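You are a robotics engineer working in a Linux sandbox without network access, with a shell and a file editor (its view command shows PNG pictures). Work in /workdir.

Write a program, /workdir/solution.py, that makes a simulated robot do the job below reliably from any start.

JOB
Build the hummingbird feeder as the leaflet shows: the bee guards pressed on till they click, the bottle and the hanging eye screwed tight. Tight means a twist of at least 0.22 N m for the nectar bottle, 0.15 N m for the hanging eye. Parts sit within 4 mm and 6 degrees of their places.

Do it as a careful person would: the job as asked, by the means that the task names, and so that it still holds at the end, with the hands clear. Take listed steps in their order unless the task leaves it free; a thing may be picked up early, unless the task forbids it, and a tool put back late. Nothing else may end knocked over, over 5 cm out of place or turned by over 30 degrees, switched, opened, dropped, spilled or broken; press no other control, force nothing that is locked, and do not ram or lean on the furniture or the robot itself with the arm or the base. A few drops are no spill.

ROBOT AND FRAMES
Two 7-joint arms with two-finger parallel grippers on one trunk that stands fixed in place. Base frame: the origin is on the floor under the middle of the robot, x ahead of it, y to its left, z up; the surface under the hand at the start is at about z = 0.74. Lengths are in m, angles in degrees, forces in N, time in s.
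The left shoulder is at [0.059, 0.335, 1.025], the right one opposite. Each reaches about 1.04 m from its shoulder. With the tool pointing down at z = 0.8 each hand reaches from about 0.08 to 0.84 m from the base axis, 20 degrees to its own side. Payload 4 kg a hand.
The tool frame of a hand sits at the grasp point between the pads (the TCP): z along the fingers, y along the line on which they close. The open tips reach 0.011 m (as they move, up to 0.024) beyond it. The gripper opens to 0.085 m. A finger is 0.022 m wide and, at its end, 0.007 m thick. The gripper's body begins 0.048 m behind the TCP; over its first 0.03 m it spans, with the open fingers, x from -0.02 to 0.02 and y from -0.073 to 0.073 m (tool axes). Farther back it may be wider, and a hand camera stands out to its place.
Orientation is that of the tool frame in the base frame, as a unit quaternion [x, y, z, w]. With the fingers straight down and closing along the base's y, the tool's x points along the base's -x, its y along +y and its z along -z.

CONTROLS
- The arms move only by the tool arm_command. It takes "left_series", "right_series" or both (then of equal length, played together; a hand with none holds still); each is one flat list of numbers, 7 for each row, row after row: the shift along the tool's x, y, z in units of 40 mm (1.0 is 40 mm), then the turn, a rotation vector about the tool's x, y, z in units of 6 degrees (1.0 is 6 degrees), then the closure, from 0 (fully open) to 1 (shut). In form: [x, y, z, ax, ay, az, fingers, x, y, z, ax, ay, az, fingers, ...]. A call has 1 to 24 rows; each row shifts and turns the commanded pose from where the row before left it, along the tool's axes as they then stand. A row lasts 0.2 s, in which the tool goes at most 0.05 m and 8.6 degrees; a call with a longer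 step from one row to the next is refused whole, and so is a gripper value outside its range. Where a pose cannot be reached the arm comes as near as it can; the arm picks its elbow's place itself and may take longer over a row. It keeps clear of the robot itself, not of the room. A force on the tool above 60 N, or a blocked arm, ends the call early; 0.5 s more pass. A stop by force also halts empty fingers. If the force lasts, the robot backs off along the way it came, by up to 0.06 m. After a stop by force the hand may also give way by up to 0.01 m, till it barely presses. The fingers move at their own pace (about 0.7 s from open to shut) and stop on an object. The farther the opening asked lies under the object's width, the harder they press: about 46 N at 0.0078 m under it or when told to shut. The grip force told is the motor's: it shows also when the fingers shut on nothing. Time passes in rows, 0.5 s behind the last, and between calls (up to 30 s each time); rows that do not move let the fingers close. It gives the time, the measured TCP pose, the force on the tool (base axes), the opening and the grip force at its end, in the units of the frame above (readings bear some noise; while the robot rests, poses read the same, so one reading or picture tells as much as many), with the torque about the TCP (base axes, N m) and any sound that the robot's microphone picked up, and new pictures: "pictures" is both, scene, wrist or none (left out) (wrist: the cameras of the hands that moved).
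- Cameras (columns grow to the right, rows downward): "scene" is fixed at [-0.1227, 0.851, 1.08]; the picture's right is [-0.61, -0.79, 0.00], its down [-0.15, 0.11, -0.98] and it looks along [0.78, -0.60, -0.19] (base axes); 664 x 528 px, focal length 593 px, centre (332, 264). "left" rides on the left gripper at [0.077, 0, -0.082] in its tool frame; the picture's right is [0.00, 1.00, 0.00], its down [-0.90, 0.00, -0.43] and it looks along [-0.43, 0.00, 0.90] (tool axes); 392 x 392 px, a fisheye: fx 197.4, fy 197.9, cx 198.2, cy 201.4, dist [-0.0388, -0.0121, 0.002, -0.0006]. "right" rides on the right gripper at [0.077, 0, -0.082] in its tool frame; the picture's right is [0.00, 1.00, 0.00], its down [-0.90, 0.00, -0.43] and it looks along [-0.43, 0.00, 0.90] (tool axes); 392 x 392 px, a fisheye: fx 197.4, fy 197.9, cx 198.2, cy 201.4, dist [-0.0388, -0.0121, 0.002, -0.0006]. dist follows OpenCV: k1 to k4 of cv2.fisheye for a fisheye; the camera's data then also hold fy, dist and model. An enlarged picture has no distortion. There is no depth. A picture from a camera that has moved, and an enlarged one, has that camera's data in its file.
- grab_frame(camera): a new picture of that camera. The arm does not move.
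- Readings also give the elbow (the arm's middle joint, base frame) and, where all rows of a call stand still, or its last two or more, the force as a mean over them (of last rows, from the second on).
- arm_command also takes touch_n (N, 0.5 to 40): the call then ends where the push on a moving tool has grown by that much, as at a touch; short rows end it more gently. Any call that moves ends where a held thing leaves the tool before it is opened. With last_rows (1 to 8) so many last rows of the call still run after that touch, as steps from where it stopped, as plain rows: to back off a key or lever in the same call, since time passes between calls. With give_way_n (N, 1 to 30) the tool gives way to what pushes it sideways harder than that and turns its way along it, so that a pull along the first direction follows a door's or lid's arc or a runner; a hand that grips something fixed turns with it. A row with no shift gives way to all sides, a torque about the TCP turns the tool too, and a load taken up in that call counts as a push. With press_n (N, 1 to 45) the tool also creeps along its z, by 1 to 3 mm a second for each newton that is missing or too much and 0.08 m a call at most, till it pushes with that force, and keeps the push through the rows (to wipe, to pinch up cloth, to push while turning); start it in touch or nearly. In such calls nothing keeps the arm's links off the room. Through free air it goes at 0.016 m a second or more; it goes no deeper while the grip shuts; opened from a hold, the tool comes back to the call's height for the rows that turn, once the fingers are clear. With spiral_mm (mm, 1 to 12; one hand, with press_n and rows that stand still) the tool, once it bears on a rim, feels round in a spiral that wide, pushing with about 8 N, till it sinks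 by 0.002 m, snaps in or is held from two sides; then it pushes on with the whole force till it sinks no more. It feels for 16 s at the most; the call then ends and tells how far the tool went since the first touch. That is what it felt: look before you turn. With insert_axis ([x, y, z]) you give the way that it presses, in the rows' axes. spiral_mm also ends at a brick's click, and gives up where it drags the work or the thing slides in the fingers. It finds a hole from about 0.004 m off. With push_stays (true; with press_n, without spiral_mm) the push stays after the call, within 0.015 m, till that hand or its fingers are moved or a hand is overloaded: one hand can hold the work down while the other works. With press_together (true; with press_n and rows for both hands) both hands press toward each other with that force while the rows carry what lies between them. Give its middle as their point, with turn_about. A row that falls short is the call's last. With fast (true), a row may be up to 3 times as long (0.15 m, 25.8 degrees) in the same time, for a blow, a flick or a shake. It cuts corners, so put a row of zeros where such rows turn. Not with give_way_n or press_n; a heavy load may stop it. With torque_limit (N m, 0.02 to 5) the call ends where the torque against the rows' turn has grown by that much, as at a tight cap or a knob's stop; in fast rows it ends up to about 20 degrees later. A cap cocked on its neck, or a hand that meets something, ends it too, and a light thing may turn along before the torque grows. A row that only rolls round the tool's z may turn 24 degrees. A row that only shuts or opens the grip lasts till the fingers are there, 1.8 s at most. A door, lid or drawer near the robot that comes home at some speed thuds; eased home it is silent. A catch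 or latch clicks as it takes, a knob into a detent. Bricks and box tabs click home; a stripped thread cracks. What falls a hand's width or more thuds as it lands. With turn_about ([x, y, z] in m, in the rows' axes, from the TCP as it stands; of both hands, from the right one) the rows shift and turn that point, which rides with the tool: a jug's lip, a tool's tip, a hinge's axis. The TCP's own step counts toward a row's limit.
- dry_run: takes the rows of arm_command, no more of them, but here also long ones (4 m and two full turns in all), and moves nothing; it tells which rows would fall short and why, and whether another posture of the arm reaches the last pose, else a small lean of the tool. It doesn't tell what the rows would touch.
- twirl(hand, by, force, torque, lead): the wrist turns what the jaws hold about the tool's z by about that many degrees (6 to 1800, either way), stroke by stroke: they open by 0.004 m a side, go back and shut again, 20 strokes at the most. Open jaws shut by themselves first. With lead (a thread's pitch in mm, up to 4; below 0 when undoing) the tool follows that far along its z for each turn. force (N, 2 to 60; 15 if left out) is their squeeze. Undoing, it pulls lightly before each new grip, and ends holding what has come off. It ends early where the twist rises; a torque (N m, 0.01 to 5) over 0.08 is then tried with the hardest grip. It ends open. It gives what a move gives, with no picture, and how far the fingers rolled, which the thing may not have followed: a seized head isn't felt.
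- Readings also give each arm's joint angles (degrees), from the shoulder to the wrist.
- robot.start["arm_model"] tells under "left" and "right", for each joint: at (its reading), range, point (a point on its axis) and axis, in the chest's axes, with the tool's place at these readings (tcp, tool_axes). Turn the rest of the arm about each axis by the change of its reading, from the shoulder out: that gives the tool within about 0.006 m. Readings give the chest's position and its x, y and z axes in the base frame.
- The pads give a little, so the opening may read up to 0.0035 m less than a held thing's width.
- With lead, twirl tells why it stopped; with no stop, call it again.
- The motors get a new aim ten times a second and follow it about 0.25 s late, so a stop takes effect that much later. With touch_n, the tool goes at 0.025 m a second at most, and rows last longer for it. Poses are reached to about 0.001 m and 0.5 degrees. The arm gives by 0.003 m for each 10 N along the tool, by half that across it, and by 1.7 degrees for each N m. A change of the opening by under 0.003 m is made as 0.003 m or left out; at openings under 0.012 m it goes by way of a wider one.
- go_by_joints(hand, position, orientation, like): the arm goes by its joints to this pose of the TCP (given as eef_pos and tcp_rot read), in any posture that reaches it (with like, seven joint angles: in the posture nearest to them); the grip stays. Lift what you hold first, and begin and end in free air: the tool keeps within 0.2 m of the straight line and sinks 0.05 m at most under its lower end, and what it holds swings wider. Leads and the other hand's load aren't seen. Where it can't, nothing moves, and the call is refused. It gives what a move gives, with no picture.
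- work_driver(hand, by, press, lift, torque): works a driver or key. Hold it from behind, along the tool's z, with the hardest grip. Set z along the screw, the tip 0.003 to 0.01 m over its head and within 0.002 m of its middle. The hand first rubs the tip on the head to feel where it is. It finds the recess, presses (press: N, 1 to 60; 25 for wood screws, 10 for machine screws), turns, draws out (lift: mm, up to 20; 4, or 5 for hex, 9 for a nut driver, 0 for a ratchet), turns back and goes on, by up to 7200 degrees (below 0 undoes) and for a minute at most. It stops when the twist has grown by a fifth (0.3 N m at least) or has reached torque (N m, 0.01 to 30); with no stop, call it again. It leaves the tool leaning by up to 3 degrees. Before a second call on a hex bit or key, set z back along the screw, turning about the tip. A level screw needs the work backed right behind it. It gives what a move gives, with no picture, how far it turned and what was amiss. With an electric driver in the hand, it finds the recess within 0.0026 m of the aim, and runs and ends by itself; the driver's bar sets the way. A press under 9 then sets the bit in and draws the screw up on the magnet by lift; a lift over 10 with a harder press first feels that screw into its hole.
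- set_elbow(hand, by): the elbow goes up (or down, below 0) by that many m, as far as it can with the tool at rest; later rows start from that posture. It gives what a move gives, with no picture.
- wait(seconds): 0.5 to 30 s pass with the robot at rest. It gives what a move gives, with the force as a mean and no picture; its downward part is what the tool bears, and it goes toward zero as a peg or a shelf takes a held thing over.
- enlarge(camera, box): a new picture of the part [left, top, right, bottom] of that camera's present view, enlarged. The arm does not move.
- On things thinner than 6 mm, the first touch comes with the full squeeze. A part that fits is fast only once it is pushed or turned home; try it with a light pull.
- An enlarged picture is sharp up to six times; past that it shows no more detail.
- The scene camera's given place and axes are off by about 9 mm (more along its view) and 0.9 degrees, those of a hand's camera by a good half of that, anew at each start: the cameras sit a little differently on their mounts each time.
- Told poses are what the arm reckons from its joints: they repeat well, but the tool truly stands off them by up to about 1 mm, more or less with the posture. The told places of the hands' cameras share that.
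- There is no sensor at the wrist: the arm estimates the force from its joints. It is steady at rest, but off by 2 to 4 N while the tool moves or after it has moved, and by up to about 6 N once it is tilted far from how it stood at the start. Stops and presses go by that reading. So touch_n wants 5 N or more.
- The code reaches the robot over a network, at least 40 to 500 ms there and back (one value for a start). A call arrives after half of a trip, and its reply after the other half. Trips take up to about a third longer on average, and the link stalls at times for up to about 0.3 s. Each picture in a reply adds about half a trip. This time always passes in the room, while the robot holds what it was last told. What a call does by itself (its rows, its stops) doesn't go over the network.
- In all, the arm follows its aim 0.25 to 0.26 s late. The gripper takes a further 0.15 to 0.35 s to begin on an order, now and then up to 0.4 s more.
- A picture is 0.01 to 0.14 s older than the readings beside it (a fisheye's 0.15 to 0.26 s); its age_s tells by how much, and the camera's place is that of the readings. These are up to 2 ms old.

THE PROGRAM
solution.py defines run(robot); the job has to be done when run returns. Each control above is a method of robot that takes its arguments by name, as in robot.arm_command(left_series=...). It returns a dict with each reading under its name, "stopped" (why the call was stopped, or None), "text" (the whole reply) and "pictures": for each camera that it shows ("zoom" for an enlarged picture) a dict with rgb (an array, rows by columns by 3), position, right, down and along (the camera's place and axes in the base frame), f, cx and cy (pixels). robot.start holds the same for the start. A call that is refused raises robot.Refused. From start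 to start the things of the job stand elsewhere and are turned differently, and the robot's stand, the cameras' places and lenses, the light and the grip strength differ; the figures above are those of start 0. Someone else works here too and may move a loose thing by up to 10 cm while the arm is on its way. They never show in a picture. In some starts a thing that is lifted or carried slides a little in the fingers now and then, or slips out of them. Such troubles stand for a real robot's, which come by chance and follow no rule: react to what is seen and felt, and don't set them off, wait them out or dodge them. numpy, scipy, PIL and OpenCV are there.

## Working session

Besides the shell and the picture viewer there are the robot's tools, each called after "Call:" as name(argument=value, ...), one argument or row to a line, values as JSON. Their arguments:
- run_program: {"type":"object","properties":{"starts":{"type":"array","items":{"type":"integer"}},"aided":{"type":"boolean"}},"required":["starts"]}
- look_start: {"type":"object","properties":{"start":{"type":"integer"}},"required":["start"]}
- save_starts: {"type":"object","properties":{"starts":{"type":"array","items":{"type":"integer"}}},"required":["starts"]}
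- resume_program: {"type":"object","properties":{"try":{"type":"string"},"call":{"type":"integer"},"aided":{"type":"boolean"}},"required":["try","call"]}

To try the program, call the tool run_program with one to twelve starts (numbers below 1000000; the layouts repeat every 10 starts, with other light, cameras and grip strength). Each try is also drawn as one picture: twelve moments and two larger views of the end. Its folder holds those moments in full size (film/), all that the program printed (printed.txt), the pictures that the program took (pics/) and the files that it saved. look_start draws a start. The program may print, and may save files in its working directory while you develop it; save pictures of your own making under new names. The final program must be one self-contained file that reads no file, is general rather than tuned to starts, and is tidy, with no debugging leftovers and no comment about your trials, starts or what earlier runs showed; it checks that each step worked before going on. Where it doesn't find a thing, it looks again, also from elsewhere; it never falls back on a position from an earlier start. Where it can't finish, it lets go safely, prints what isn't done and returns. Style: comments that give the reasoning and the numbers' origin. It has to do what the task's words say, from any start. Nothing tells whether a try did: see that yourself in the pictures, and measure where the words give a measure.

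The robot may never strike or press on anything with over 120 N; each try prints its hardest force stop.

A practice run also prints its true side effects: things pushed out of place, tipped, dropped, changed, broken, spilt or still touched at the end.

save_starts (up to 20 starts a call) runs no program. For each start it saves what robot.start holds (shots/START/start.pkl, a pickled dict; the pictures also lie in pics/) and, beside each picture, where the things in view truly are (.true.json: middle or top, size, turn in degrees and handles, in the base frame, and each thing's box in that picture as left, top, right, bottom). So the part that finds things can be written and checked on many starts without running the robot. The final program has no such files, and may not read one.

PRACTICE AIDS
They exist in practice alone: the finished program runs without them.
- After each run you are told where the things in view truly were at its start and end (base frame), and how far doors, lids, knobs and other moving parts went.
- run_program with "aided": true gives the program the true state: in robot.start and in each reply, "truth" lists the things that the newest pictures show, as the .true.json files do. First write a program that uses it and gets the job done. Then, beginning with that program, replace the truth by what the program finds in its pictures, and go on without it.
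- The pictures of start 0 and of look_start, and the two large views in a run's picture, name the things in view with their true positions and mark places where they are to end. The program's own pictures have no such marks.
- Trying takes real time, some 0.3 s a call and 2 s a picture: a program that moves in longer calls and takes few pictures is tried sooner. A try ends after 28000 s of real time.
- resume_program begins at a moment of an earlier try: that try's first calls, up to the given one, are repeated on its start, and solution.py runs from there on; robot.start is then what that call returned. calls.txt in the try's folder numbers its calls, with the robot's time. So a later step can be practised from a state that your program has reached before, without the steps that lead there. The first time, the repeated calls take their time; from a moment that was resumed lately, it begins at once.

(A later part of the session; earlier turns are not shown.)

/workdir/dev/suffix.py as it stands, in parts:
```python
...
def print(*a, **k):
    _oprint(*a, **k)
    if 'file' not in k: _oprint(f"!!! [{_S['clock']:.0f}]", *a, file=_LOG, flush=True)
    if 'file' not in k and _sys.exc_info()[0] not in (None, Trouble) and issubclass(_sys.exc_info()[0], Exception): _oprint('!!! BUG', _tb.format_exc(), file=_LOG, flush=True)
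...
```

```bash
cd /workdir; export OMP_NUM_THREADS=1 OPENBLAS_NUM_THREADS=1; python3 dev/tight2.py '032'; for s in 160 161 162 163 164 165 166 167 168 169; do echo -n "$s: "; ls runs/032_start$s | tr '\n' ' '; echo; done | head -3; cat dev/suffix.py
```

```text
032 160 eye deg= 22 T0= 0.11 first=0.25 peakT=0.50 peakH=0.43 free= 0.08 back 16/27 -7/-1
032 161 eye deg= 18 T0= 0.36 first=0.46 peakT=0.72 peakH=0.80 free= 0.30 back 41/15 15/18
032 162 eye deg= 22 T0=-0.17 first=0.02 peakT=0.45 peakH=0.71 free= 0.15 back -8/39
032 163 eye deg= 22 T0=-0.06 first=0.16 peakT=0.44 peakH=0.78 free=-0.06 back 12/42
032 164 eye deg= 26 T0=-0.01 first=0.06 peakT=0.41 peakH=0.34 free= 0.00 back -16/-17
032 165 eye deg= 31 T0= 0.20 first=0.44 peakT=0.69 peakH=0.16 free= 0.03 back 65/21 65/15 43/-1
032 166 eye deg= 22 T0= 0.13 first=0.31 peakT=0.47 peakH=0.33 free= 0.10 back 18/-3 -15/-26
032 167 eye deg= 22 T0=-0.02 first=0.34 peakT=0.51 peakH=0.55 free= 0.07 back 30/22 -2/2
032 168 eye deg= 24 T0=-0.01 first=0.09 peakT=0.42 peakH=0.42 free=-0.13 back 22/42 -13/9
032 169 eye deg= 25 T0=-0.14 first=0.09 peakT=0.38 peakH=0.56 free=-0.12 back -9/-0
032 160 bot deg= 20 T0= 0.10 first=0.38 peakT=0.55 peakH=0.14 free= 0.04 back 19/34 26/34 10/18
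032 161 bot deg= 20 T0= 0.17 first=0.48 peakT=0.68 peakH=0.03 free= 0.36 back 37/23 32/19 36/13
032 162 bot deg= 19 T0=-0.13 first=0.11 peakT=0.42 peakH=0.17 free=-0.11 back 8/3
032 163 bot deg= 23 T0= 0.06 first=0.36 peakT=0.52 peakH=0.25 free=-0.27 back -6/32
032 164 bot deg= 20 T0= 0.04 first=0.26 peakT=0.51 peakH=0.20 free= 0.04 back 13/37
032 165 bot deg= 20 T0= 0.16 first=0.44 peakT=0.58 peakH=0.49 free= 0.18 back 28/41 19/57 16/42
032 166 bot deg= 19 T0= 0.02 first=0.38 peakT=0.59 peakH=0.03 free=-0.11 back 17/9
032 167 bot deg= 19 T0= 0.05 first=0.35 peakT=0.55 peakH=0.37 free=-0.01 back 32/26 24/21 -5/22
032 168 bot deg= 19 T0=-0.02 first=0.32 peakT=0.50 peakH=0.10 free=-0.08 back 20/31 18/22 12/22
032 169 bot deg= 27 T0=-0.03 first=0.28 peakT=0.48 peakH=0.24 free=-0.26 back 19/29 7/6
160: calls.txt film film.png fits.pkl log.txt pics printed.txt solution.py state_0051_fit_ring.pkl state_0088_fit_gasket.pkl state_0120_fit_gasket.pkl state_0153_fit_flower.pkl state_0173_fit_flower.pkl state_0193_fit_flower.pkl state_0213_fit_flower.pkl state_0245_fit_flower.pkl state_0265_fit_guard.pkl state_0289_fit_guard.pkl state_0312_fit_guard.pkl state_0335_fit_guard.pkl state_0357_fit_guard.pkl state_0378_fit_bottle.pkl state_0469_fit_moat.pkl state_0492_fit_eye.pkl 
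161: calls.txt film film.png fits.pkl log.txt pics printed.txt solution.py state_0051_fit_ring.pkl state_0086_fit_gasket.pkl state_0119_fit_flower.pkl state_0139_fit_flower.pkl state_0170_fit_flower.pkl state_0190_fit_flower.pkl state_0210_fit_flower.pkl state_0230_fit_guard.pkl state_0262_fit_guard.pkl state_0282_fit_guard.pkl state_0303_fit_guard.pkl state_0335_fit_guard.pkl state_0356_fit_bottle.pkl state_0463_fit_moat.pkl state_0485_fit_eye.pkl 
162: calls.txt film film.png fits.pkl log.txt pics printed.txt solution.py state_0051_fit_ring.pkl state_0087_fit_gasket.pkl state_0130_fit_flower.pkl state_0150_fit_flower.pkl state_0171_fit_flower.pkl state_0191_fit_flower.pkl state_0212_fit_flower.pkl state_0245_fit_guard.pkl state_0266_fit_guard.pkl state_0287_fit_guard.pkl state_0311_fit_guard.pkl state_0344_fit_guard.pkl state_0366_fit_bottle.pkl state_0434_fit_moat.pkl state_0457_fit_eye.pkl 


# ======================= development logging (not part of the final program)
import sys as _sys, pickle as _pickle, traceback as _tb, time as _time
_LOG = open('log.txt', 'w')
_REC = open('fits.pkl', 'wb')
_S = dict(n=0, truth=[], clock=0, cpu=_time.process_time())
def _say(*a): print(*a, file=_LOG, flush=True)
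def _chain(skip=2):
    names = [f.name for f in _tb.extract_stack()[:-skip]]
    names = names[names.index('build') + 1:] if 'build' in names else names[-3:]
    return '>'.join(n for n in names if n not in ('play', 'call', '_call', '<listcomp>', '_fit', 'picture', '_wrapped'))
def _f(x, k=1, d=1): return ','.join(f'{v * k:.{d}f}' for v in np.ravel(x))
_ocall = Link.call
def _call(self, control, **a):
    cpu = _time.process_time() - _S['cpu']
    try:
        r = _ocall(self, control, **a)
    except Trouble as e:
        _say('REFUSED', _chain(), e); raise
    _S['n'] += 1
    if r.get('truth'): _S['truth'] = r['truth']
    slow = f' cpu={cpu:.1f}' if cpu > 1 else ''
    if 'clock' in r:
        h = a.get('hand') or ('left' if 'left_series' in a else 'right'); o = 'left' if h == 'right' else 'right'
        _S['clock'] = r['clock']
        extra = [l[:110] for l in r['text'].split('\n') if not l.startswith(('clock', 'left_', 'right_', 'chest')) and 'joints allow' not in l and 'stops so far' not in l and 'as much as was asked' not in l]
        R = Rotation.from_quat(r[h + '_tcp_rot']).as_matrix()
        other = f" | oF={_f(r[o + '_wrist_force'])} oT={_f(r[o + '_torque'], 1, 2)} ow={r[o + '_opening'] * 1e3:.1f}" if r[o + '_finger_force'] > 4 else ''
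        _say(f"#{_S['n']} [{r['clock']:.0f}] {_chain()} {h[0]} n={len(a.get(h + '_series', [])) // 7} p={_f(r[h + '_eef_pos'], 1e3)} yaw={azimuth(R[:, 0]):.0f} tilt={np.degrees(np.arctan2(R[2, 0], -R[2, 2])):.1f} F={_f(r[h + '_wrist_force'])} T={_f(r[h + '_torque'], 1, 2)} w={r[h + '_opening'] * 1e3:.1f} gf={r[h + '_finger_force']:.0f} q={_f(r[h + '_joint angles'], 1, 0)}{other}{slow}",
             'TOUCH' if r['stopped'] and 'as much as' in r['stopped'] else '', extra or '')
    elif control == 'dry_run':
        if 'fall short' in r['text']: _say(f"#{_S['n']} {_chain()} DRY {r['text'][:260]!r}")
    elif slow: _say(f"#{_S['n']} {_chain()} {control}{slow}")
    for p in r.get('pictures', {}).values():
        p['n'] = _S['n']; p['truth'] = r.get('truth')
    _S['cpu'] = _time.process_time()
    return r
Link.call = _call
_NAMES = {id(v): k for k, v in list(globals().items()) if isinstance(v, Shape)}
_TRUE = {'BASE': 'feeder base', 'POSTS': 'feeder base', 'GUARDS': 'feeder base', 'NECK': 'feeder base', 'STUD': 'nectar bottle', 'RING': 'perch ring', 'GASKET': 'gasket', 'FLOWER': 'feeder flower', 'GUARD': 'bee guard', 'CAP': 'nectar bottle', 'BOTTLE': 'nectar bottle', 'MOAT': 'ant moat', 'EYE': 'hanging eye', 'CROWN': 'hanging eye'}
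def _near(name, point, truth):
    T = [t for t in truth or [] if t['name'] == name]
    return min(T, key=lambda t: apart(t['centre'], point)) if T else None
_oview = View.__init__
def _vinit(self, picture, tool, opening, mount, gains=1):
    _oview(self, picture, tool, opening, mount, gains); self.gains_ = gains
View.__init__ = _vinit
_ofit = fit
def _fit(view, shape, guess, reach, *a, **k):
    f = _ofit(view, shape, guess, reach, *a, **k)
    ch = _chain()
    name = _NAMES.get(id(shape), '?')
    _pickle.dump(dict(n=view.picture.get('n'), chain=ch, shape=name, guess=(guess.p, guess.R), pose=(f.pose.p, f.pose.R), reach=reach, args=a, kw=k, support=f.support, seen=f.seen,
                      tool=(view.tool.p, view.tool.R), opening=view.opening, eye=view.eye, axes=view.axes, gains=view.gains_, hidden=np.packbits(view.hidden > 0) if 'recognise' not in ch else None, truth=view.picture.get('truth') if 'recognise' not in ch else None), _REC)
    if 'recognise' not in ch:
        _REC.flush()
        c = f.pose(shape.middle); t = _near(_TRUE.get(name), c, view.picture.get('truth'))
        tr = f" TRUE d={_f(c - t['centre'], 1e3)} z={t['centre'][2]} tilt={t['tilt']} dyaw={nearest(f.pose.yaw - t['yaw'] + 18, 0, 72):.0f}" if t else ''
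        _say(f"   fit@{view.picture.get('n')} {ch.split('>')[-1]} {name} s={f.support:.2f} n={f.seen} c={_f(c, 1e3)} lean={f.pose.lean:.0f} yaw={f.pose.yaw:.1f} moved={_f(f.pose.p - guess.p, 1e3)}{' fish' if view.lens is not None else ''}{tr}")
    return f
fit = _fit
def _wrap(cls, name, after):
    old = getattr(cls, name)
    def _wrapped(self, *a, **k):
        r = old(self, *a, **k); after(self, r, *a); return r
    setattr(cls, name, _wrapped)
def _parts(room): return ' '.join(f"{p.kind.name.split()[-1][:3]}({_f(p.middle[:2], 1e3, 0)}{'' if p.pose.lean < 20 else '/%.0f' % p.pose.lean}{'' if p.floor < TABLE + 0.005 else '^'})" for p in room.loose())
_wrap(Hands, 'calibrate', lambda s, r, arm: _say('   MOUNT', arm.name, _f(arm.mount * [1e3, 1e3, 1e3, 1, 1, 1], 1, 2), 'gains', _f(arm.gains, 1, 2)))
_wrap(Hands, 'survey', lambda s, r: _say('   PARTS', len(s.room.parts), _parts(s.room)))
_wrap(Hands, 'recover', lambda s, r: _say('   PARTS', len(s.room.parts), _parts(s.room)))
_wrap(Planner, 'choose', lambda s, g, *a: g and _say(f"   plan {g.arm.name[0]} {g.part.kind.name} at {_f(g.part.middle, 1e3, 0)} style={g.style[:3]} side={g.tool.yaw:.0f} cost={g.cost:.2f} -> {'seat' if g.seat else 'table'} {_f(g.goal.p, 1e3, 0) if g.goal else ''}"))
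_wrap(Hands, 'stray', lambda s, r, kind, place: _say('   STRAY', kind.name, None if r is None else _f(r, 1e3), 'TRUE', r is not None and (lambda t: t and (t['centre'], t['tilt']))(min([t for t in _S['truth'] if t['name'].endswith(kind.name)] or [None], key=lambda t: t and np.linalg.norm(t['centre'] - r)))))
_wrap(Planner, 'pluck', lambda s, g, part: _say('   PLUCK', g and f'{g.arm.name} side={g.tool.yaw:.0f} tilt={g.tilt} z={g.tool.p[2]:.3f} cost={g.cost:.2f} -> {_f(g.goal.p, 1e3, 0)}'))
_oprint = print
def print(*a, **k):
    _oprint(*a, **k)
    if 'file' not in k: _oprint(f"!!! [{_S['clock']:.0f}]", *a, file=_LOG, flush=True)
    if 'file' not in k and _sys.exc_info()[0] not in (None, Trouble) and issubclass(_sys.exc_info()[0], Exception): _oprint('!!! BUG', _tb.format_exc(), file=_LOG, flush=True)
class suppress(suppress):
    def __exit__(self, kind, value, tb):
        if kind is not None: _oprint('!!! suppressed' if kind is Trouble else '!!! BUG ' + ''.join(_tb.format_exception(kind, value, tb)), value, file=_LOG, flush=True)
        return super().__exit__(kind, value, tb)
def _state(job):
    P = lambda x: None if x is None else (x.p, x.R)
    return dict(doubt=job.plan.doubt, home=job.plan.home, parts=[(p.kind.name, P(p.pose), p.sharpness, P(p.seat), p.wound, p.done) for p in job.room.parts], wood=np.packbits(job.room.wood), paper=np.packbits(job.room.paper),
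                arms={a.name: (a.mount, a.asked, P(a.goal), a.gains) for a in (job.left, job.right)})
def _step(name):
    old = getattr(Job, name)
    def step(self):
        _say(f"=== {name} after call {_S['n']} at {_S['clock']:.0f} s")
        _pickle.dump(_state(self), open(f"state_{_S['n']:04d}_{name}.pkl", 'wb'))
        return old(self)
    step.__name__ = name
    setattr(Job, name, step)
for _n in ('fit_ring', 'fit_gasket', 'fit_flower', 'fit_guard', 'fit_bottle', 'fit_moat', 'fit_eye'): _step(_n)
_orun = run
def run(robot):
    try:
        _orun(robot)
    except Exception:
        _say(_tb.format_exc()); raise
    finally:
        _REC.flush()
```

View /workdir/runs/032_start168/film.png

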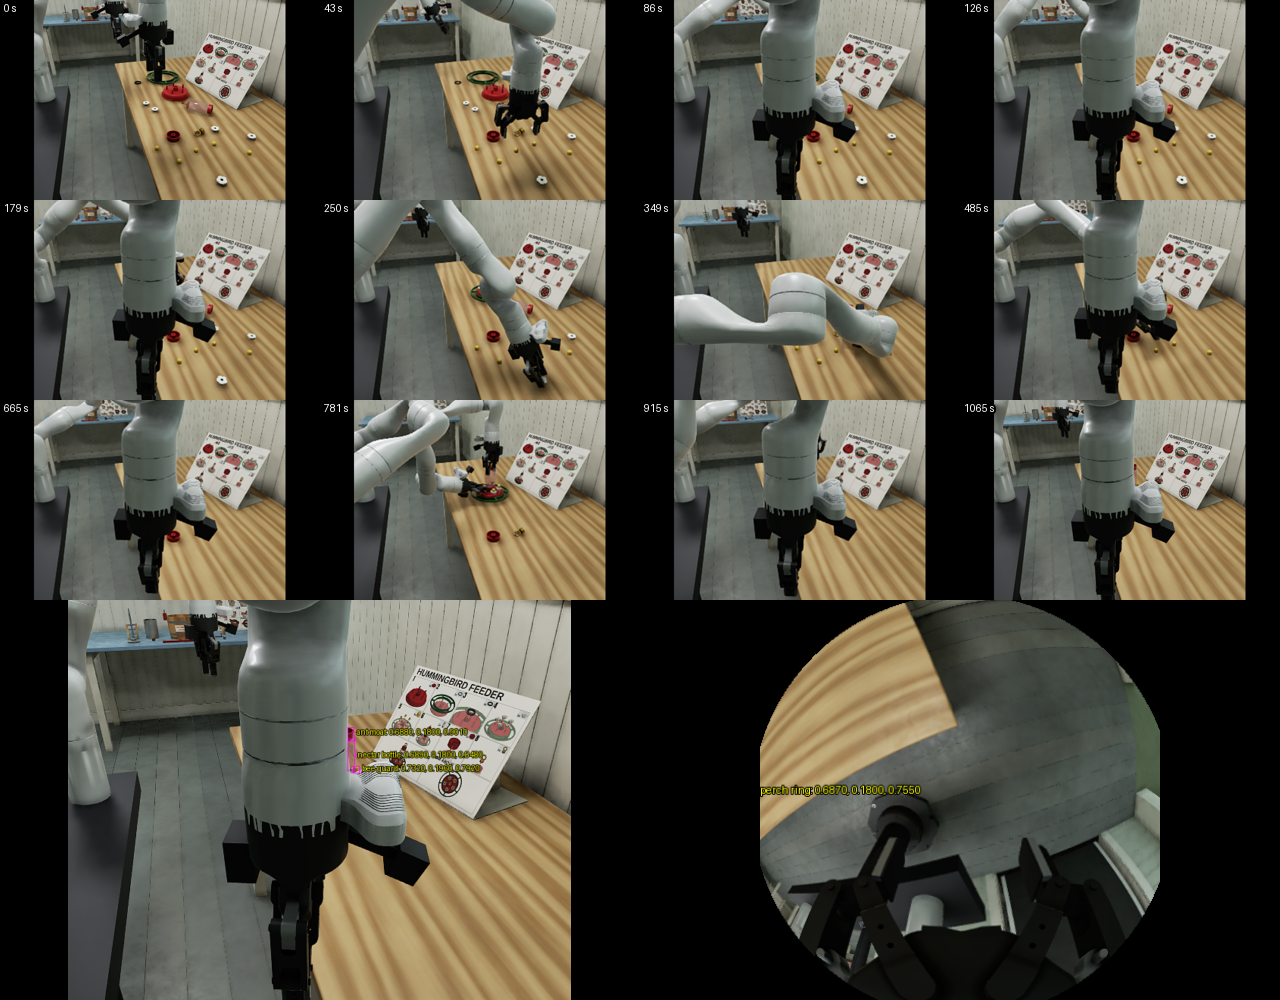

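```bash
cd /workdir; for s in 160 161 162 163 164 165 166 167 168 169; do echo "$s: snaps $(grep -ci 'snap\|click' runs/032_start$s/log.txt) crack $(grep -ci crack runs/032_start$s/log.txt) thud $(grep -ci thud runs/032_start$s/log.txt) BUG $(grep -c BUG runs/032_start$s/log.txt)"; done; grep -i 'snap\|click\|thud' runs/032_start168/log.txt | cut -c1-260; ls runs/032_start168/pics | grep png | tail -30 | tr '\n' ' '; cat dev/tight2.py
```

```text
160: snaps 5 crack 0 thud 0 BUG 0
161: snaps 5 crack 0 thud 0 BUG 0
162: snaps 5 crack 0 thud 0 BUG 0
163: snaps 5 crack 0 thud 0 BUG 0
164: snaps 5 crack 0 thud 0 BUG 0
165: snaps 5 crack 0 thud 0 BUG 0
166: snaps 5 crack 0 thud 0 BUG 0
167: snaps 5 crack 0 thud 0 BUG 0
168: snaps 5 crack 0 thud 0 BUG 0
169: snaps 5 crack 0 thud 0 BUG 0
#308 [444] step>fit_guard>press>push l n=1 p=726.9,202.6,813.3 yaw=-62 tilt=28.9 F=-4.3,0.6,19.4 T=0.17,-0.01,0.22 w=15.2 gf=42 q=-24,67,-56,70,35,45,41  ['heard: snap']
#332 [476] step>fit_guard>press>push l n=1 p=682.8,234.6,812.6 yaw=-18 tilt=38.3 F=-5.1,0.7,24.8 T=0.37,-0.32,0.22 w=15.6 gf=42 q=2,44,-5,107,29,-10,-17  ['heard: snap']
#364 [517] step>fit_guard>press>push l n=1 p=636.6,209.4,813.9 yaw=-33 tilt=36.9 F=-4.3,0.4,18.7 T=0.27,-0.05,0.46 w=15.6 gf=42 q=-12,44,-22,111,33,-6,-1  ['heard: snap']
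#385 [545] step>fit_guard>press>push l n=1 p=648.4,156.7,814.0 yaw=-33 tilt=37.1 F=-5.6,0.6,16.5 T=-0.06,-0.25,0.52 w=15.2 gf=42 q=-2,44,-18,108,29,-5,-3  ['heard: snap']
#436 [621] step>fit_guard>press>push l n=1 p=704.0,150.1,815.6 yaw=-32 tilt=29.1 F=-5.0,1.9,17.4 T=0.17,0.12,0.22 w=15.2 gf=42 q=-11,54,-39,88,52,24,-19  ['heard: snap']
531_zoom.png 563_zoom.png 565_zoom.png 567_zoom.png 569_zoom.png 574_zoom.png 595_zoom.png 596_zoom.png 602_left.png 603_zoom.png 609_zoom.png 610_zoom.png 611_zoom.png 619_zoom.png 620_zoom.png 625_right.png 626_zoom.png 642_left.png 643_zoom.png 650_zoom.png 651_zoom.png 652_zoom.png 700_zoom.png 702_zoom.png 704_zoom.png 706_zoom.png 711_zoom.png 742_zoom.png 743_zoom.png 744_zoom.png import re,sys,glob,numpy as np
def g(l,k): return np.array([float(x) for x in re.search(r' '+k+r'=([-0-9.,]+)',l).group(1).split(',')])
def series(pattern):
  for f in sorted(glob.glob(f'runs/{pattern}_start*/log.txt')):
    cur=None
    for l in open(f):
        if 'hold_feeder>close>grip' in l and ' r ' in l and 'oF=' in l:
            rp,rF,rT=g(l,'p')/1e3,g(l,'F'),g(l,'T');l0=(g(l,'oF'),g(l,'oT'));cur=[];kind='eye' if 'fit_eye' in l else 'bot'
        elif cur is not None and 'tighten' in l and '>roll' in l and 'regrip' not in l and 'oF=' in l:
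            p=g(l,'p')/1e3;dF=g(l,'oF')-rF;h=-(g(l,'oT')-rT)[2]-np.cross(rp-p,dF)[2]
            cur.append((g(l,'yaw')[0],g(l,'T')[2],h,np.hypot(*(g(l,'F')-l0[0])[:2]),g(l,'F')[2],p[2]*1e3))
        elif cur and 'let_go>grip' in l:
            a=np.array(cur);a[:,0]=-np.degrees(np.unwrap(np.radians(a[:,0]),period=np.pi));a[:,0]-=a[0,0]
            yield f.split('/')[1],kind,a,l0[1][2],g(l,'T')[2]
            cur=None
if __name__=='__main__':
  for want in ('eye','bot'):
    for name,kind,a,t0,t1 in series(sys.argv[1]):
        if kind!=want: continue
        k=len(a)-1
        while k>0 and a[k,0]<a[k-1,0]: k-=1
        up,dn=a[:k+1],a[k+1:]
        print(name[:3],name[9:],kind,f'deg={up[-1,0]:3.0f} T0={t0:5.2f} first={up[:3,1].mean():.2f} peakT={up[-4:,1].mean():.2f} peakH={up[-4:,2].mean():.2f} free={t1:5.2f} back',' '.join(f'{x[1]*100:.0f}/{x[2]*100:.0f}' for x in dn))
```

```bash
cd /workdir; python3 - <<'E'
from PIL import Image
import glob,re
ims=[]
for s in (168,166):
    fs=sorted(glob.glob(f'runs/032_start{s}/pics/*.png'),key=lambda f:int(re.search(r'/(\d+)_[a-z]+\.png',f).group(1)))[-4:]
    print(fs)
    ims+= [Image.open(f).convert('RGB').resize((400,400)) for f in fs]
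M=Image.new('RGB',(1600,800))
for i,im in enumerate(ims): M.paste(im,((i%4)*400,(i//4)*400))
M.save('/tmp/m1.png')
E
grep -n "RING" runs/032_start166/log.txt | cut -c1-170 | tail -12; grep -n "def check" -A 40 src/7_job.py; grep -n "def build" -A 50 src/7_job.py
```

```text
['runs/032_start168/pics/711_zoom.png', 'runs/032_start168/pics/742_zoom.png', 'runs/032_start168/pics/743_zoom.png', 'runs/032_start168/pics/744_zoom.png']
['runs/032_start166/pics/724_zoom.png', 'runs/032_start166/pics/753_zoom.png', 'runs/032_start166/pics/754_zoom.png', 'runs/032_start166/pics/755_zoom.png']
717:   fit@668 fit_askew RING s=0.98 n=550 c=691.7,122.7,757.0 lean=0 yaw=15.5 moved=0.1,0.1,-1.1
719:   fit@670 locate RING s=0.74 n=547 c=691.1,122.2,754.5 lean=0 yaw=-129.1 moved=-0.7,-0.5,0.0
720:   fit@670 fit_askew RING s=0.98 n=556 c=691.0,122.2,756.9 lean=0 yaw=15.0 moved=0.1,0.0,-0.9
721:   fit@670 fit_askew RING s=0.67 n=545 c=704.6,123.4,753.1 lean=28 yaw=7.3 moved=-0.8,0.1,-0.9
722:   fit@670 fit_askew RING s=0.98 n=556 c=691.0,122.2,756.9 lean=0 yaw=15.0 moved=0.1,-0.0,-0.8
723:   fit@670 fit_askew RING s=0.98 n=553 c=691.0,122.3,756.8 lean=0 yaw=15.0 moved=0.1,0.0,-0.9
725:   fit@672 locate RING s=0.75 n=545 c=690.9,122.6,754.5 lean=0 yaw=-149.8 moved=-0.2,0.4,0.0
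726:   fit@672 fit_askew RING s=0.98 n=550 c=690.8,122.8,757.0 lean=0 yaw=-5.7 moved=-0.0,-0.2,-0.8
727:   fit@672 fit_askew RING s=0.70 n=544 c=702.8,116.9,753.4 lean=28 yaw=-12.6 moved=-1.0,0.5,-0.7
728:   fit@672 fit_askew RING s=0.98 n=550 c=690.8,122.8,757.0 lean=0 yaw=-5.7 moved=-0.0,-0.2,-0.8
729:   fit@672 fit_askew RING s=0.98 n=553 c=690.8,122.8,757.0 lean=0 yaw=-5.7 moved=-0.0,-0.2,-0.8
757:   fit@701 locate RING s=0.75 n=573 c=688.9,123.0,754.5 lean=0 yaw=-149.6 moved=-2.0,0.4,0.0
567:    def check(self, part, final=True):
568-        """Looks whether the part sits in its place. If it finally does not, it is loose again, unless screwed on."""
569-        arm, shape = self.left, part.kind.face(part.pose)
570-        self.track(arm)
571-        view = arm.look(part.pose(shape.middle), shape.radius + 0.012)
572-        found = fit(view, shape, part.pose, 0.005, shape.turns)
573-        seen = found.support > 0.3
574-        part.done = seen and found.pose.near(part.pose, 0.004, 180 if part.wound else 4)
575-        if final and not part.done:
576-            if not part.wound:
577-                part.pose, part.seat, part.sharpness = found.pose if seen else part.pose, None, 0
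578-            raise Trouble('it does not sit right')
579-
580-    def press(self, arm, limit):
581-        """Pushes down, giving way sideways, until something clicks or the push reaches the limit in N."""
582-        for depth in [0.01] + [0.004] * 12:
583-            force = arm.read('wrist_force')
584-            if 'snap' in self.link.sounds or force[2] > limit:
585-                break
586-            arm.push(force * FLAT * 0.3 * MM * (force[2] > 10) - UP * depth)
587-        arm.relax()
588-        return 'snap' in self.link.sounds
589-
590-    def touch_down(self, point, opening, turn=0):
591-        """Brings the left fingertips, that far apart, down on what lies at the point; tells the height they stop at."""
592-        arm, side = self.left, self.left.heading(point) + turn
593-        tools = [pads_at(point + UP * 0.003, side, tilt, 0.003, opening) for tilt in (0, 10, 20, 30)]
594-        tool = next((tool for tool in tools if arm.strain(tool, tool + UP * 0.04) < 0.8), tools[-1])
595-        arm.asked = opening
596-        self.travel(arm, tool + UP * 0.025)
597-        arm.grip(opening)
598-        arm.glide(tool + UP * 0.021)
599-        arm.feel(tool + -UP * 0.004, 0.007)
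600-        return arm.pose.p[2] - tool.p[2]
601-
602-    def fit_ring(self):
603-        ring = self.room.one(RING_KIND)
604-        if ring is None or ring.seat is None:
605-            self.make_room()
606-            ring = self.put_on(RING_KIND)
607-            self.let_go(self.left)
382:    def build(self):
383-        """Works through the leaflet, and gives the kinds of part that are not done."""
384-        steps = {BASE_KIND: self.begin, RING_KIND: self.fit_ring, GASKET_KIND: self.fit_gasket,
385-                 FLOWER_KIND: self.fit_flower, GUARD_KIND: self.fit_guard, BOTTLE_KIND: self.fit_bottle,
386-                 MOAT_KIND: self.fit_moat, EYE_KIND: self.fit_eye}
387-        most = 0
388-        while True:
389-            undone = [kind for kind in steps if self.room.wants(kind)]
390-            if not undone or self.plan.doubt >= self.PATIENCE or self.left.grasp or self.right.grasp:
391-                return undone
392-            try:
393-                if self.plan.doubt % 4 and self.room.mounted(BASE_KIND):   # not always, as it may chase a shadow
394-                    self.rescue()
395-                steps[undone[0]]()
396-            except FAILURES as trouble:
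397-                print(f'{undone[0].name}: {trouble}')
398-                self.plan.doubt += 1
399-                self.recover()
400-            # Once all parts of a kind are on, any other of that kind was a mistaken sighting.
401-            self.room.parts = [part for part in self.room.parts if part.seat is not None or self.room.wants(part.kind)]
402-            done = sum(part.done for part in self.room.parts)
403-            if done > most:
404-                most, self.plan.doubt = done, 0
405-
406-    def begin(self):
407-        self.survey()
408-        self.base.done = True
409-
410-    def relocate(self, parts, decide):
411-        """Moves one of these parts to a free place on the table, and tells whether there was a way to."""
412-        grasp = self.take(parts, decide)
413-        if grasp:
414-            self.set_down(grasp)
415-        return grasp is not None
416-
417-    def fetch(self, kind):
418-        """Gets a part of that kind into the left hand, upright and fit for a seat, and gives the grasp."""
419-        checked = False
420-        for _ in range(8):
421-            parts = self.find(kind)
422-            grasp = self.take(parts, self.plan.next_move)
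423-            if grasp is None and not checked:   # they may lie otherwise than it seemed from afar
424-                checked = True
425-                for part in parts:
426-                    self.confirm(self.overlook(part.middle), part)
427-            elif grasp is None:
428-                self.dislodge(parts)
429-            elif grasp.seat is None:
430-                self.set_down(grasp)
431-            else:
432-                return grasp
```

View /tmp/m1.png

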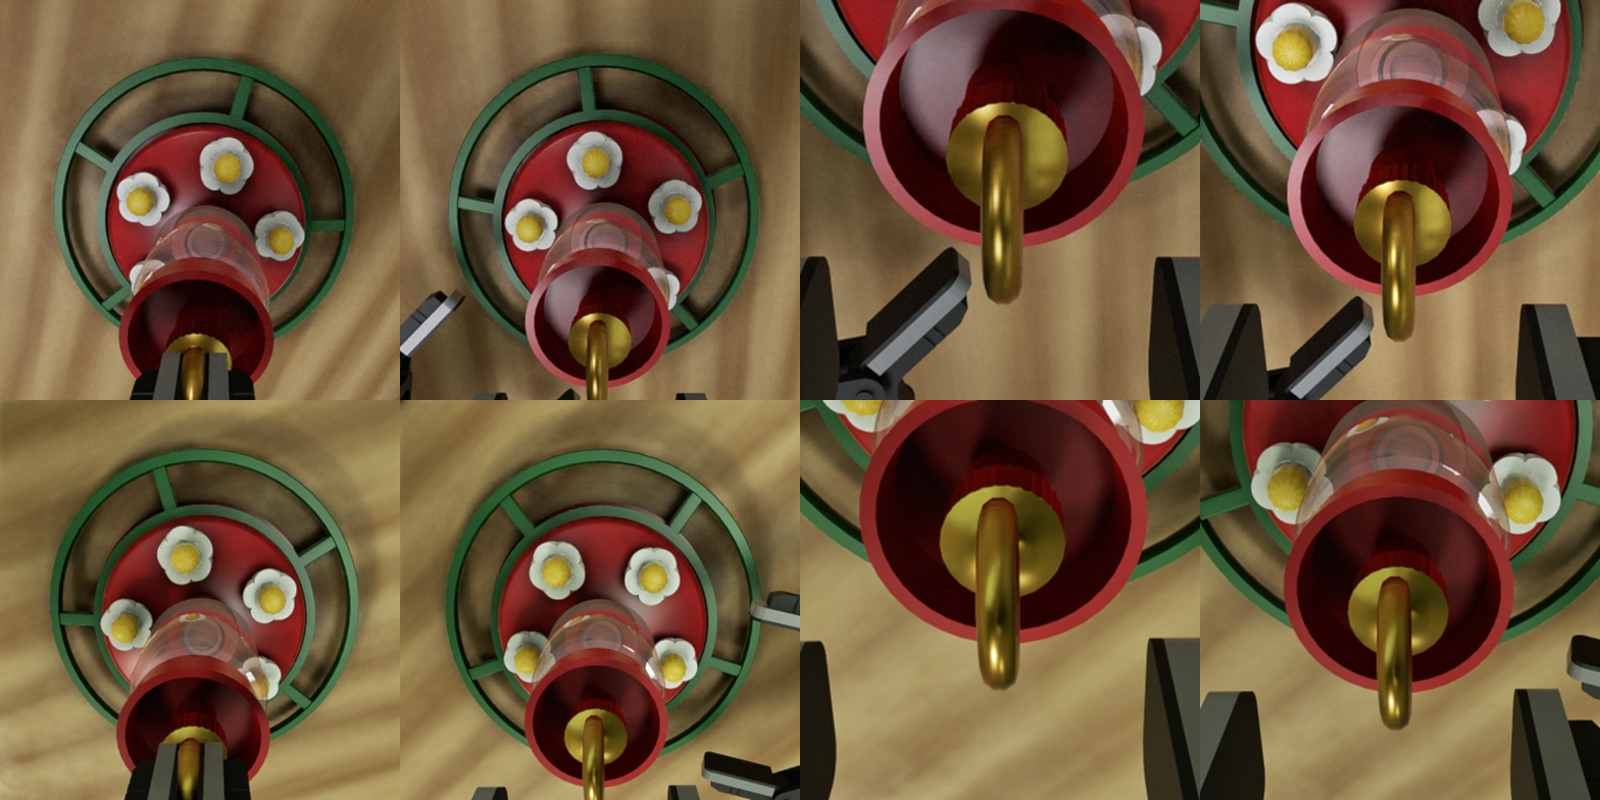

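```bash
cd /workdir; python3 - <<'E'
from PIL import Image
ims=[Image.open(f'runs/032_start168/pics/{n}_zoom.png').convert('RGB').resize((400,400)) for n in (531,563,569,595)]
M=Image.new('RGB',(1600,400))
for i,im in enumerate(ims): M.paste(im,((i%4)*400,0))
M.save('/tmp/m1.png')
E
grep -n "RING\|POSTS\|GUARDS\|BASE\|===" runs/032_start166/log.txt | grep -v fit_askew | cut -c1-130 | awk 'NR>3' | head -120
```

```text
101:   fit@89 line_up RING s=0.84 n=337 c=671.2,132.8,810.8 lean=1 yaw=-74.4 moved=1.5,0.8,1.3 fish
102:   fit@90 line_up POSTS s=0.74 n=54 c=671.0,132.8,792.0 lean=0 yaw=-12.1 moved=-0.2,-1.1,0.0 fish
111:   fit@100 locate RING s=0.61 n=482 c=672.8,131.6,754.5 lean=0 yaw=-81.5 moved=1.6,-2.3,0.0
116:   fit@101 fit_ring RING s=0.63 n=510 c=672.6,131.8,754.5 lean=0 yaw=-81.5 moved=-0.2,0.2,0.0
117:   fit@101 fit_ring POSTS s=0.95 n=81 c=671.3,133.4,792.0 lean=0 yaw=-12.0 moved=-1.5,1.7,0.0
118:=== fit_gasket after call 101 at 120 s
131:   fit@115 locate RING s=0.82 n=374 c=672.4,131.0,754.5 lean=0 yaw=-81.5 moved=-0.2,-0.8,0.0 fish
141:   fit@125 locate RING s=0.54 n=461 c=673.7,131.0,754.5 lean=0 yaw=-81.5 moved=1.3,0.0,0.0
154:   fit@135 locate RING s=0.54 n=484 c=674.4,131.5,754.5 lean=0 yaw=-81.0 moved=0.7,0.5,0.0
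160:=== fit_flower after call 136 at 155 s
168:   fit@145 locate RING s=0.98 n=199 c=673.6,132.7,754.5 lean=0 yaw=-81.6 moved=-0.8,1.2,0.0 fish
178:   fit@156 locate RING s=1.00 n=205 c=674.8,132.3,754.5 lean=0 yaw=-81.5 moved=1.2,-0.4,0.0 fish
188:   fit@166 locate RING s=0.93 n=160 c=675.1,132.3,754.5 lean=0 yaw=-82.2 moved=0.3,0.0,0.0 fish
190:=== fit_flower after call 167 at 183 s
198:   fit@176 locate RING s=0.80 n=408 c=673.8,130.0,754.5 lean=0 yaw=-82.2 moved=-1.3,-2.3,0.0
208:   fit@187 locate RING s=0.83 n=654 c=673.3,129.9,754.5 lean=0 yaw=-82.2 moved=-0.4,-0.1,0.0
210:=== fit_flower after call 189 at 209 s
218:   fit@198 locate RING s=0.86 n=329 c=675.1,131.6,754.5 lean=0 yaw=-82.0 moved=1.8,1.8,0.0 fish
228:   fit@209 locate RING s=0.86 n=332 c=675.5,131.1,754.5 lean=0 yaw=-82.1 moved=0.4,-0.5,0.0 fish
238:   fit@219 locate RING s=0.75 n=451 c=674.4,131.4,754.5 lean=0 yaw=-82.8 moved=-1.1,0.3,0.0
244:=== fit_flower after call 220 at 238 s
254:=== fit_flower after call 229 at 245 s
263:   fit@239 locate RING s=0.71 n=415 c=674.2,129.8,754.5 lean=0 yaw=-82.7 moved=-0.1,-1.6,0.0
277:   fit@249 locate RING s=0.67 n=439 c=674.1,129.9,754.5 lean=0 yaw=-82.4 moved=-0.2,0.0,0.0
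283:=== fit_flower after call 250 at 268 s
295:=== fit_flower after call 263 at 293 s
316:   fit@288 locate RING s=0.95 n=227 c=674.4,129.4,754.5 lean=0 yaw=-82.2 moved=0.3,-0.5,0.0 fish
326:   fit@298 locate RING s=1.00 n=184 c=674.5,130.4,754.5 lean=0 yaw=-82.0 moved=0.2,1.0,0.0 fish
328:=== fit_flower after call 299 at 337 s
350:   fit@325 locate RING s=0.90 n=242 c=674.3,131.4,754.5 lean=0 yaw=-82.0 moved=-0.2,1.0,0.0 fish
361:   fit@336 locate RING s=0.95 n=190 c=674.2,131.1,754.5 lean=0 yaw=-82.3 moved=-0.2,-0.3,0.0 fish
363:=== fit_guard after call 337 at 388 s
372:   fit@347 locate RING s=0.87 n=233 c=675.1,131.0,754.5 lean=0 yaw=-82.0 moved=1.0,-0.1,0.0 fish
387:=== fit_guard after call 361 at 413 s
395:   fit@370 locate RING s=0.76 n=273 c=676.3,130.2,754.5 lean=0 yaw=-82.4 moved=1.1,-0.9,0.0 fish
411:=== fit_guard after call 385 at 436 s
420:   fit@395 locate RING s=0.82 n=333 c=678.0,129.7,754.5 lean=0 yaw=-83.1 moved=1.7,-0.5,0.0 fish
434:=== fit_guard after call 408 at 460 s
443:   fit@418 locate RING s=0.78 n=283 c=680.2,129.1,754.5 lean=0 yaw=-83.1 moved=2.2,-0.7,0.0 fish
456:=== fit_guard after call 430 at 483 s
464:   fit@439 locate RING s=0.97 n=211 c=681.8,128.1,754.5 lean=0 yaw=-82.8 moved=1.6,-1.0,0.0 fish
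478:=== fit_bottle after call 452 at 505 s
510:   fit@485 locate RING s=0.84 n=528 c=680.0,128.0,754.5 lean=0 yaw=-82.7 moved=-1.7,-0.1,0.0
541:   fit@516 locate RING s=0.69 n=471 c=682.9,126.2,754.5 lean=0 yaw=-89.0 moved=2.9,-1.8,0.0
547:   fit@518 locate RING s=0.77 n=468 c=681.5,125.7,754.5 lean=0 yaw=-90.4 moved=-1.4,-0.5,0.0
553:   fit@524 locate RING s=0.66 n=470 c=680.7,126.6,754.5 lean=0 yaw=-91.0 moved=-0.8,0.8,0.0
559:   fit@526 locate RING s=0.67 n=464 c=679.9,127.0,754.5 lean=0 yaw=-109.4 moved=-0.8,0.5,0.0
579:   fit@544 locate RING s=0.73 n=549 c=690.3,121.2,754.5 lean=0 yaw=-123.4 moved=10.4,-5.8,0.0
585:=== fit_moat after call 545 at 649 s
594:   fit@556 locate RING s=0.85 n=454 c=689.5,121.3,754.5 lean=0 yaw=-123.2 moved=-0.8,0.1,0.0
604:   fit@566 locate RING s=0.66 n=633 c=689.9,122.4,754.5 lean=0 yaw=-123.3 moved=0.4,1.1,0.0
610:=== fit_eye after call 567 at 674 s
654:   fit@613 locate RING s=0.86 n=562 c=689.9,122.2,754.5 lean=0 yaw=-123.4 moved=0.0,-0.2,0.0
707:   fit@666 locate RING s=0.66 n=550 c=691.7,123.1,754.5 lean=0 yaw=-128.5 moved=1.8,0.9,0.0
713:   fit@668 locate RING s=0.68 n=540 c=691.8,122.7,754.5 lean=0 yaw=-128.5 moved=0.1,-0.4,0.0
719:   fit@670 locate RING s=0.74 n=547 c=691.1,122.2,754.5 lean=0 yaw=-129.1 moved=-0.7,-0.5,0.0
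725:   fit@672 locate RING s=0.75 n=545 c=690.9,122.6,754.5 lean=0 yaw=-149.8 moved=-0.2,0.4,0.0
757:   fit@701 locate RING s=0.75 n=573 c=688.9,123.0,754.5 lean=0 yaw=-149.6 moved=-2.0,0.4,0.0
```

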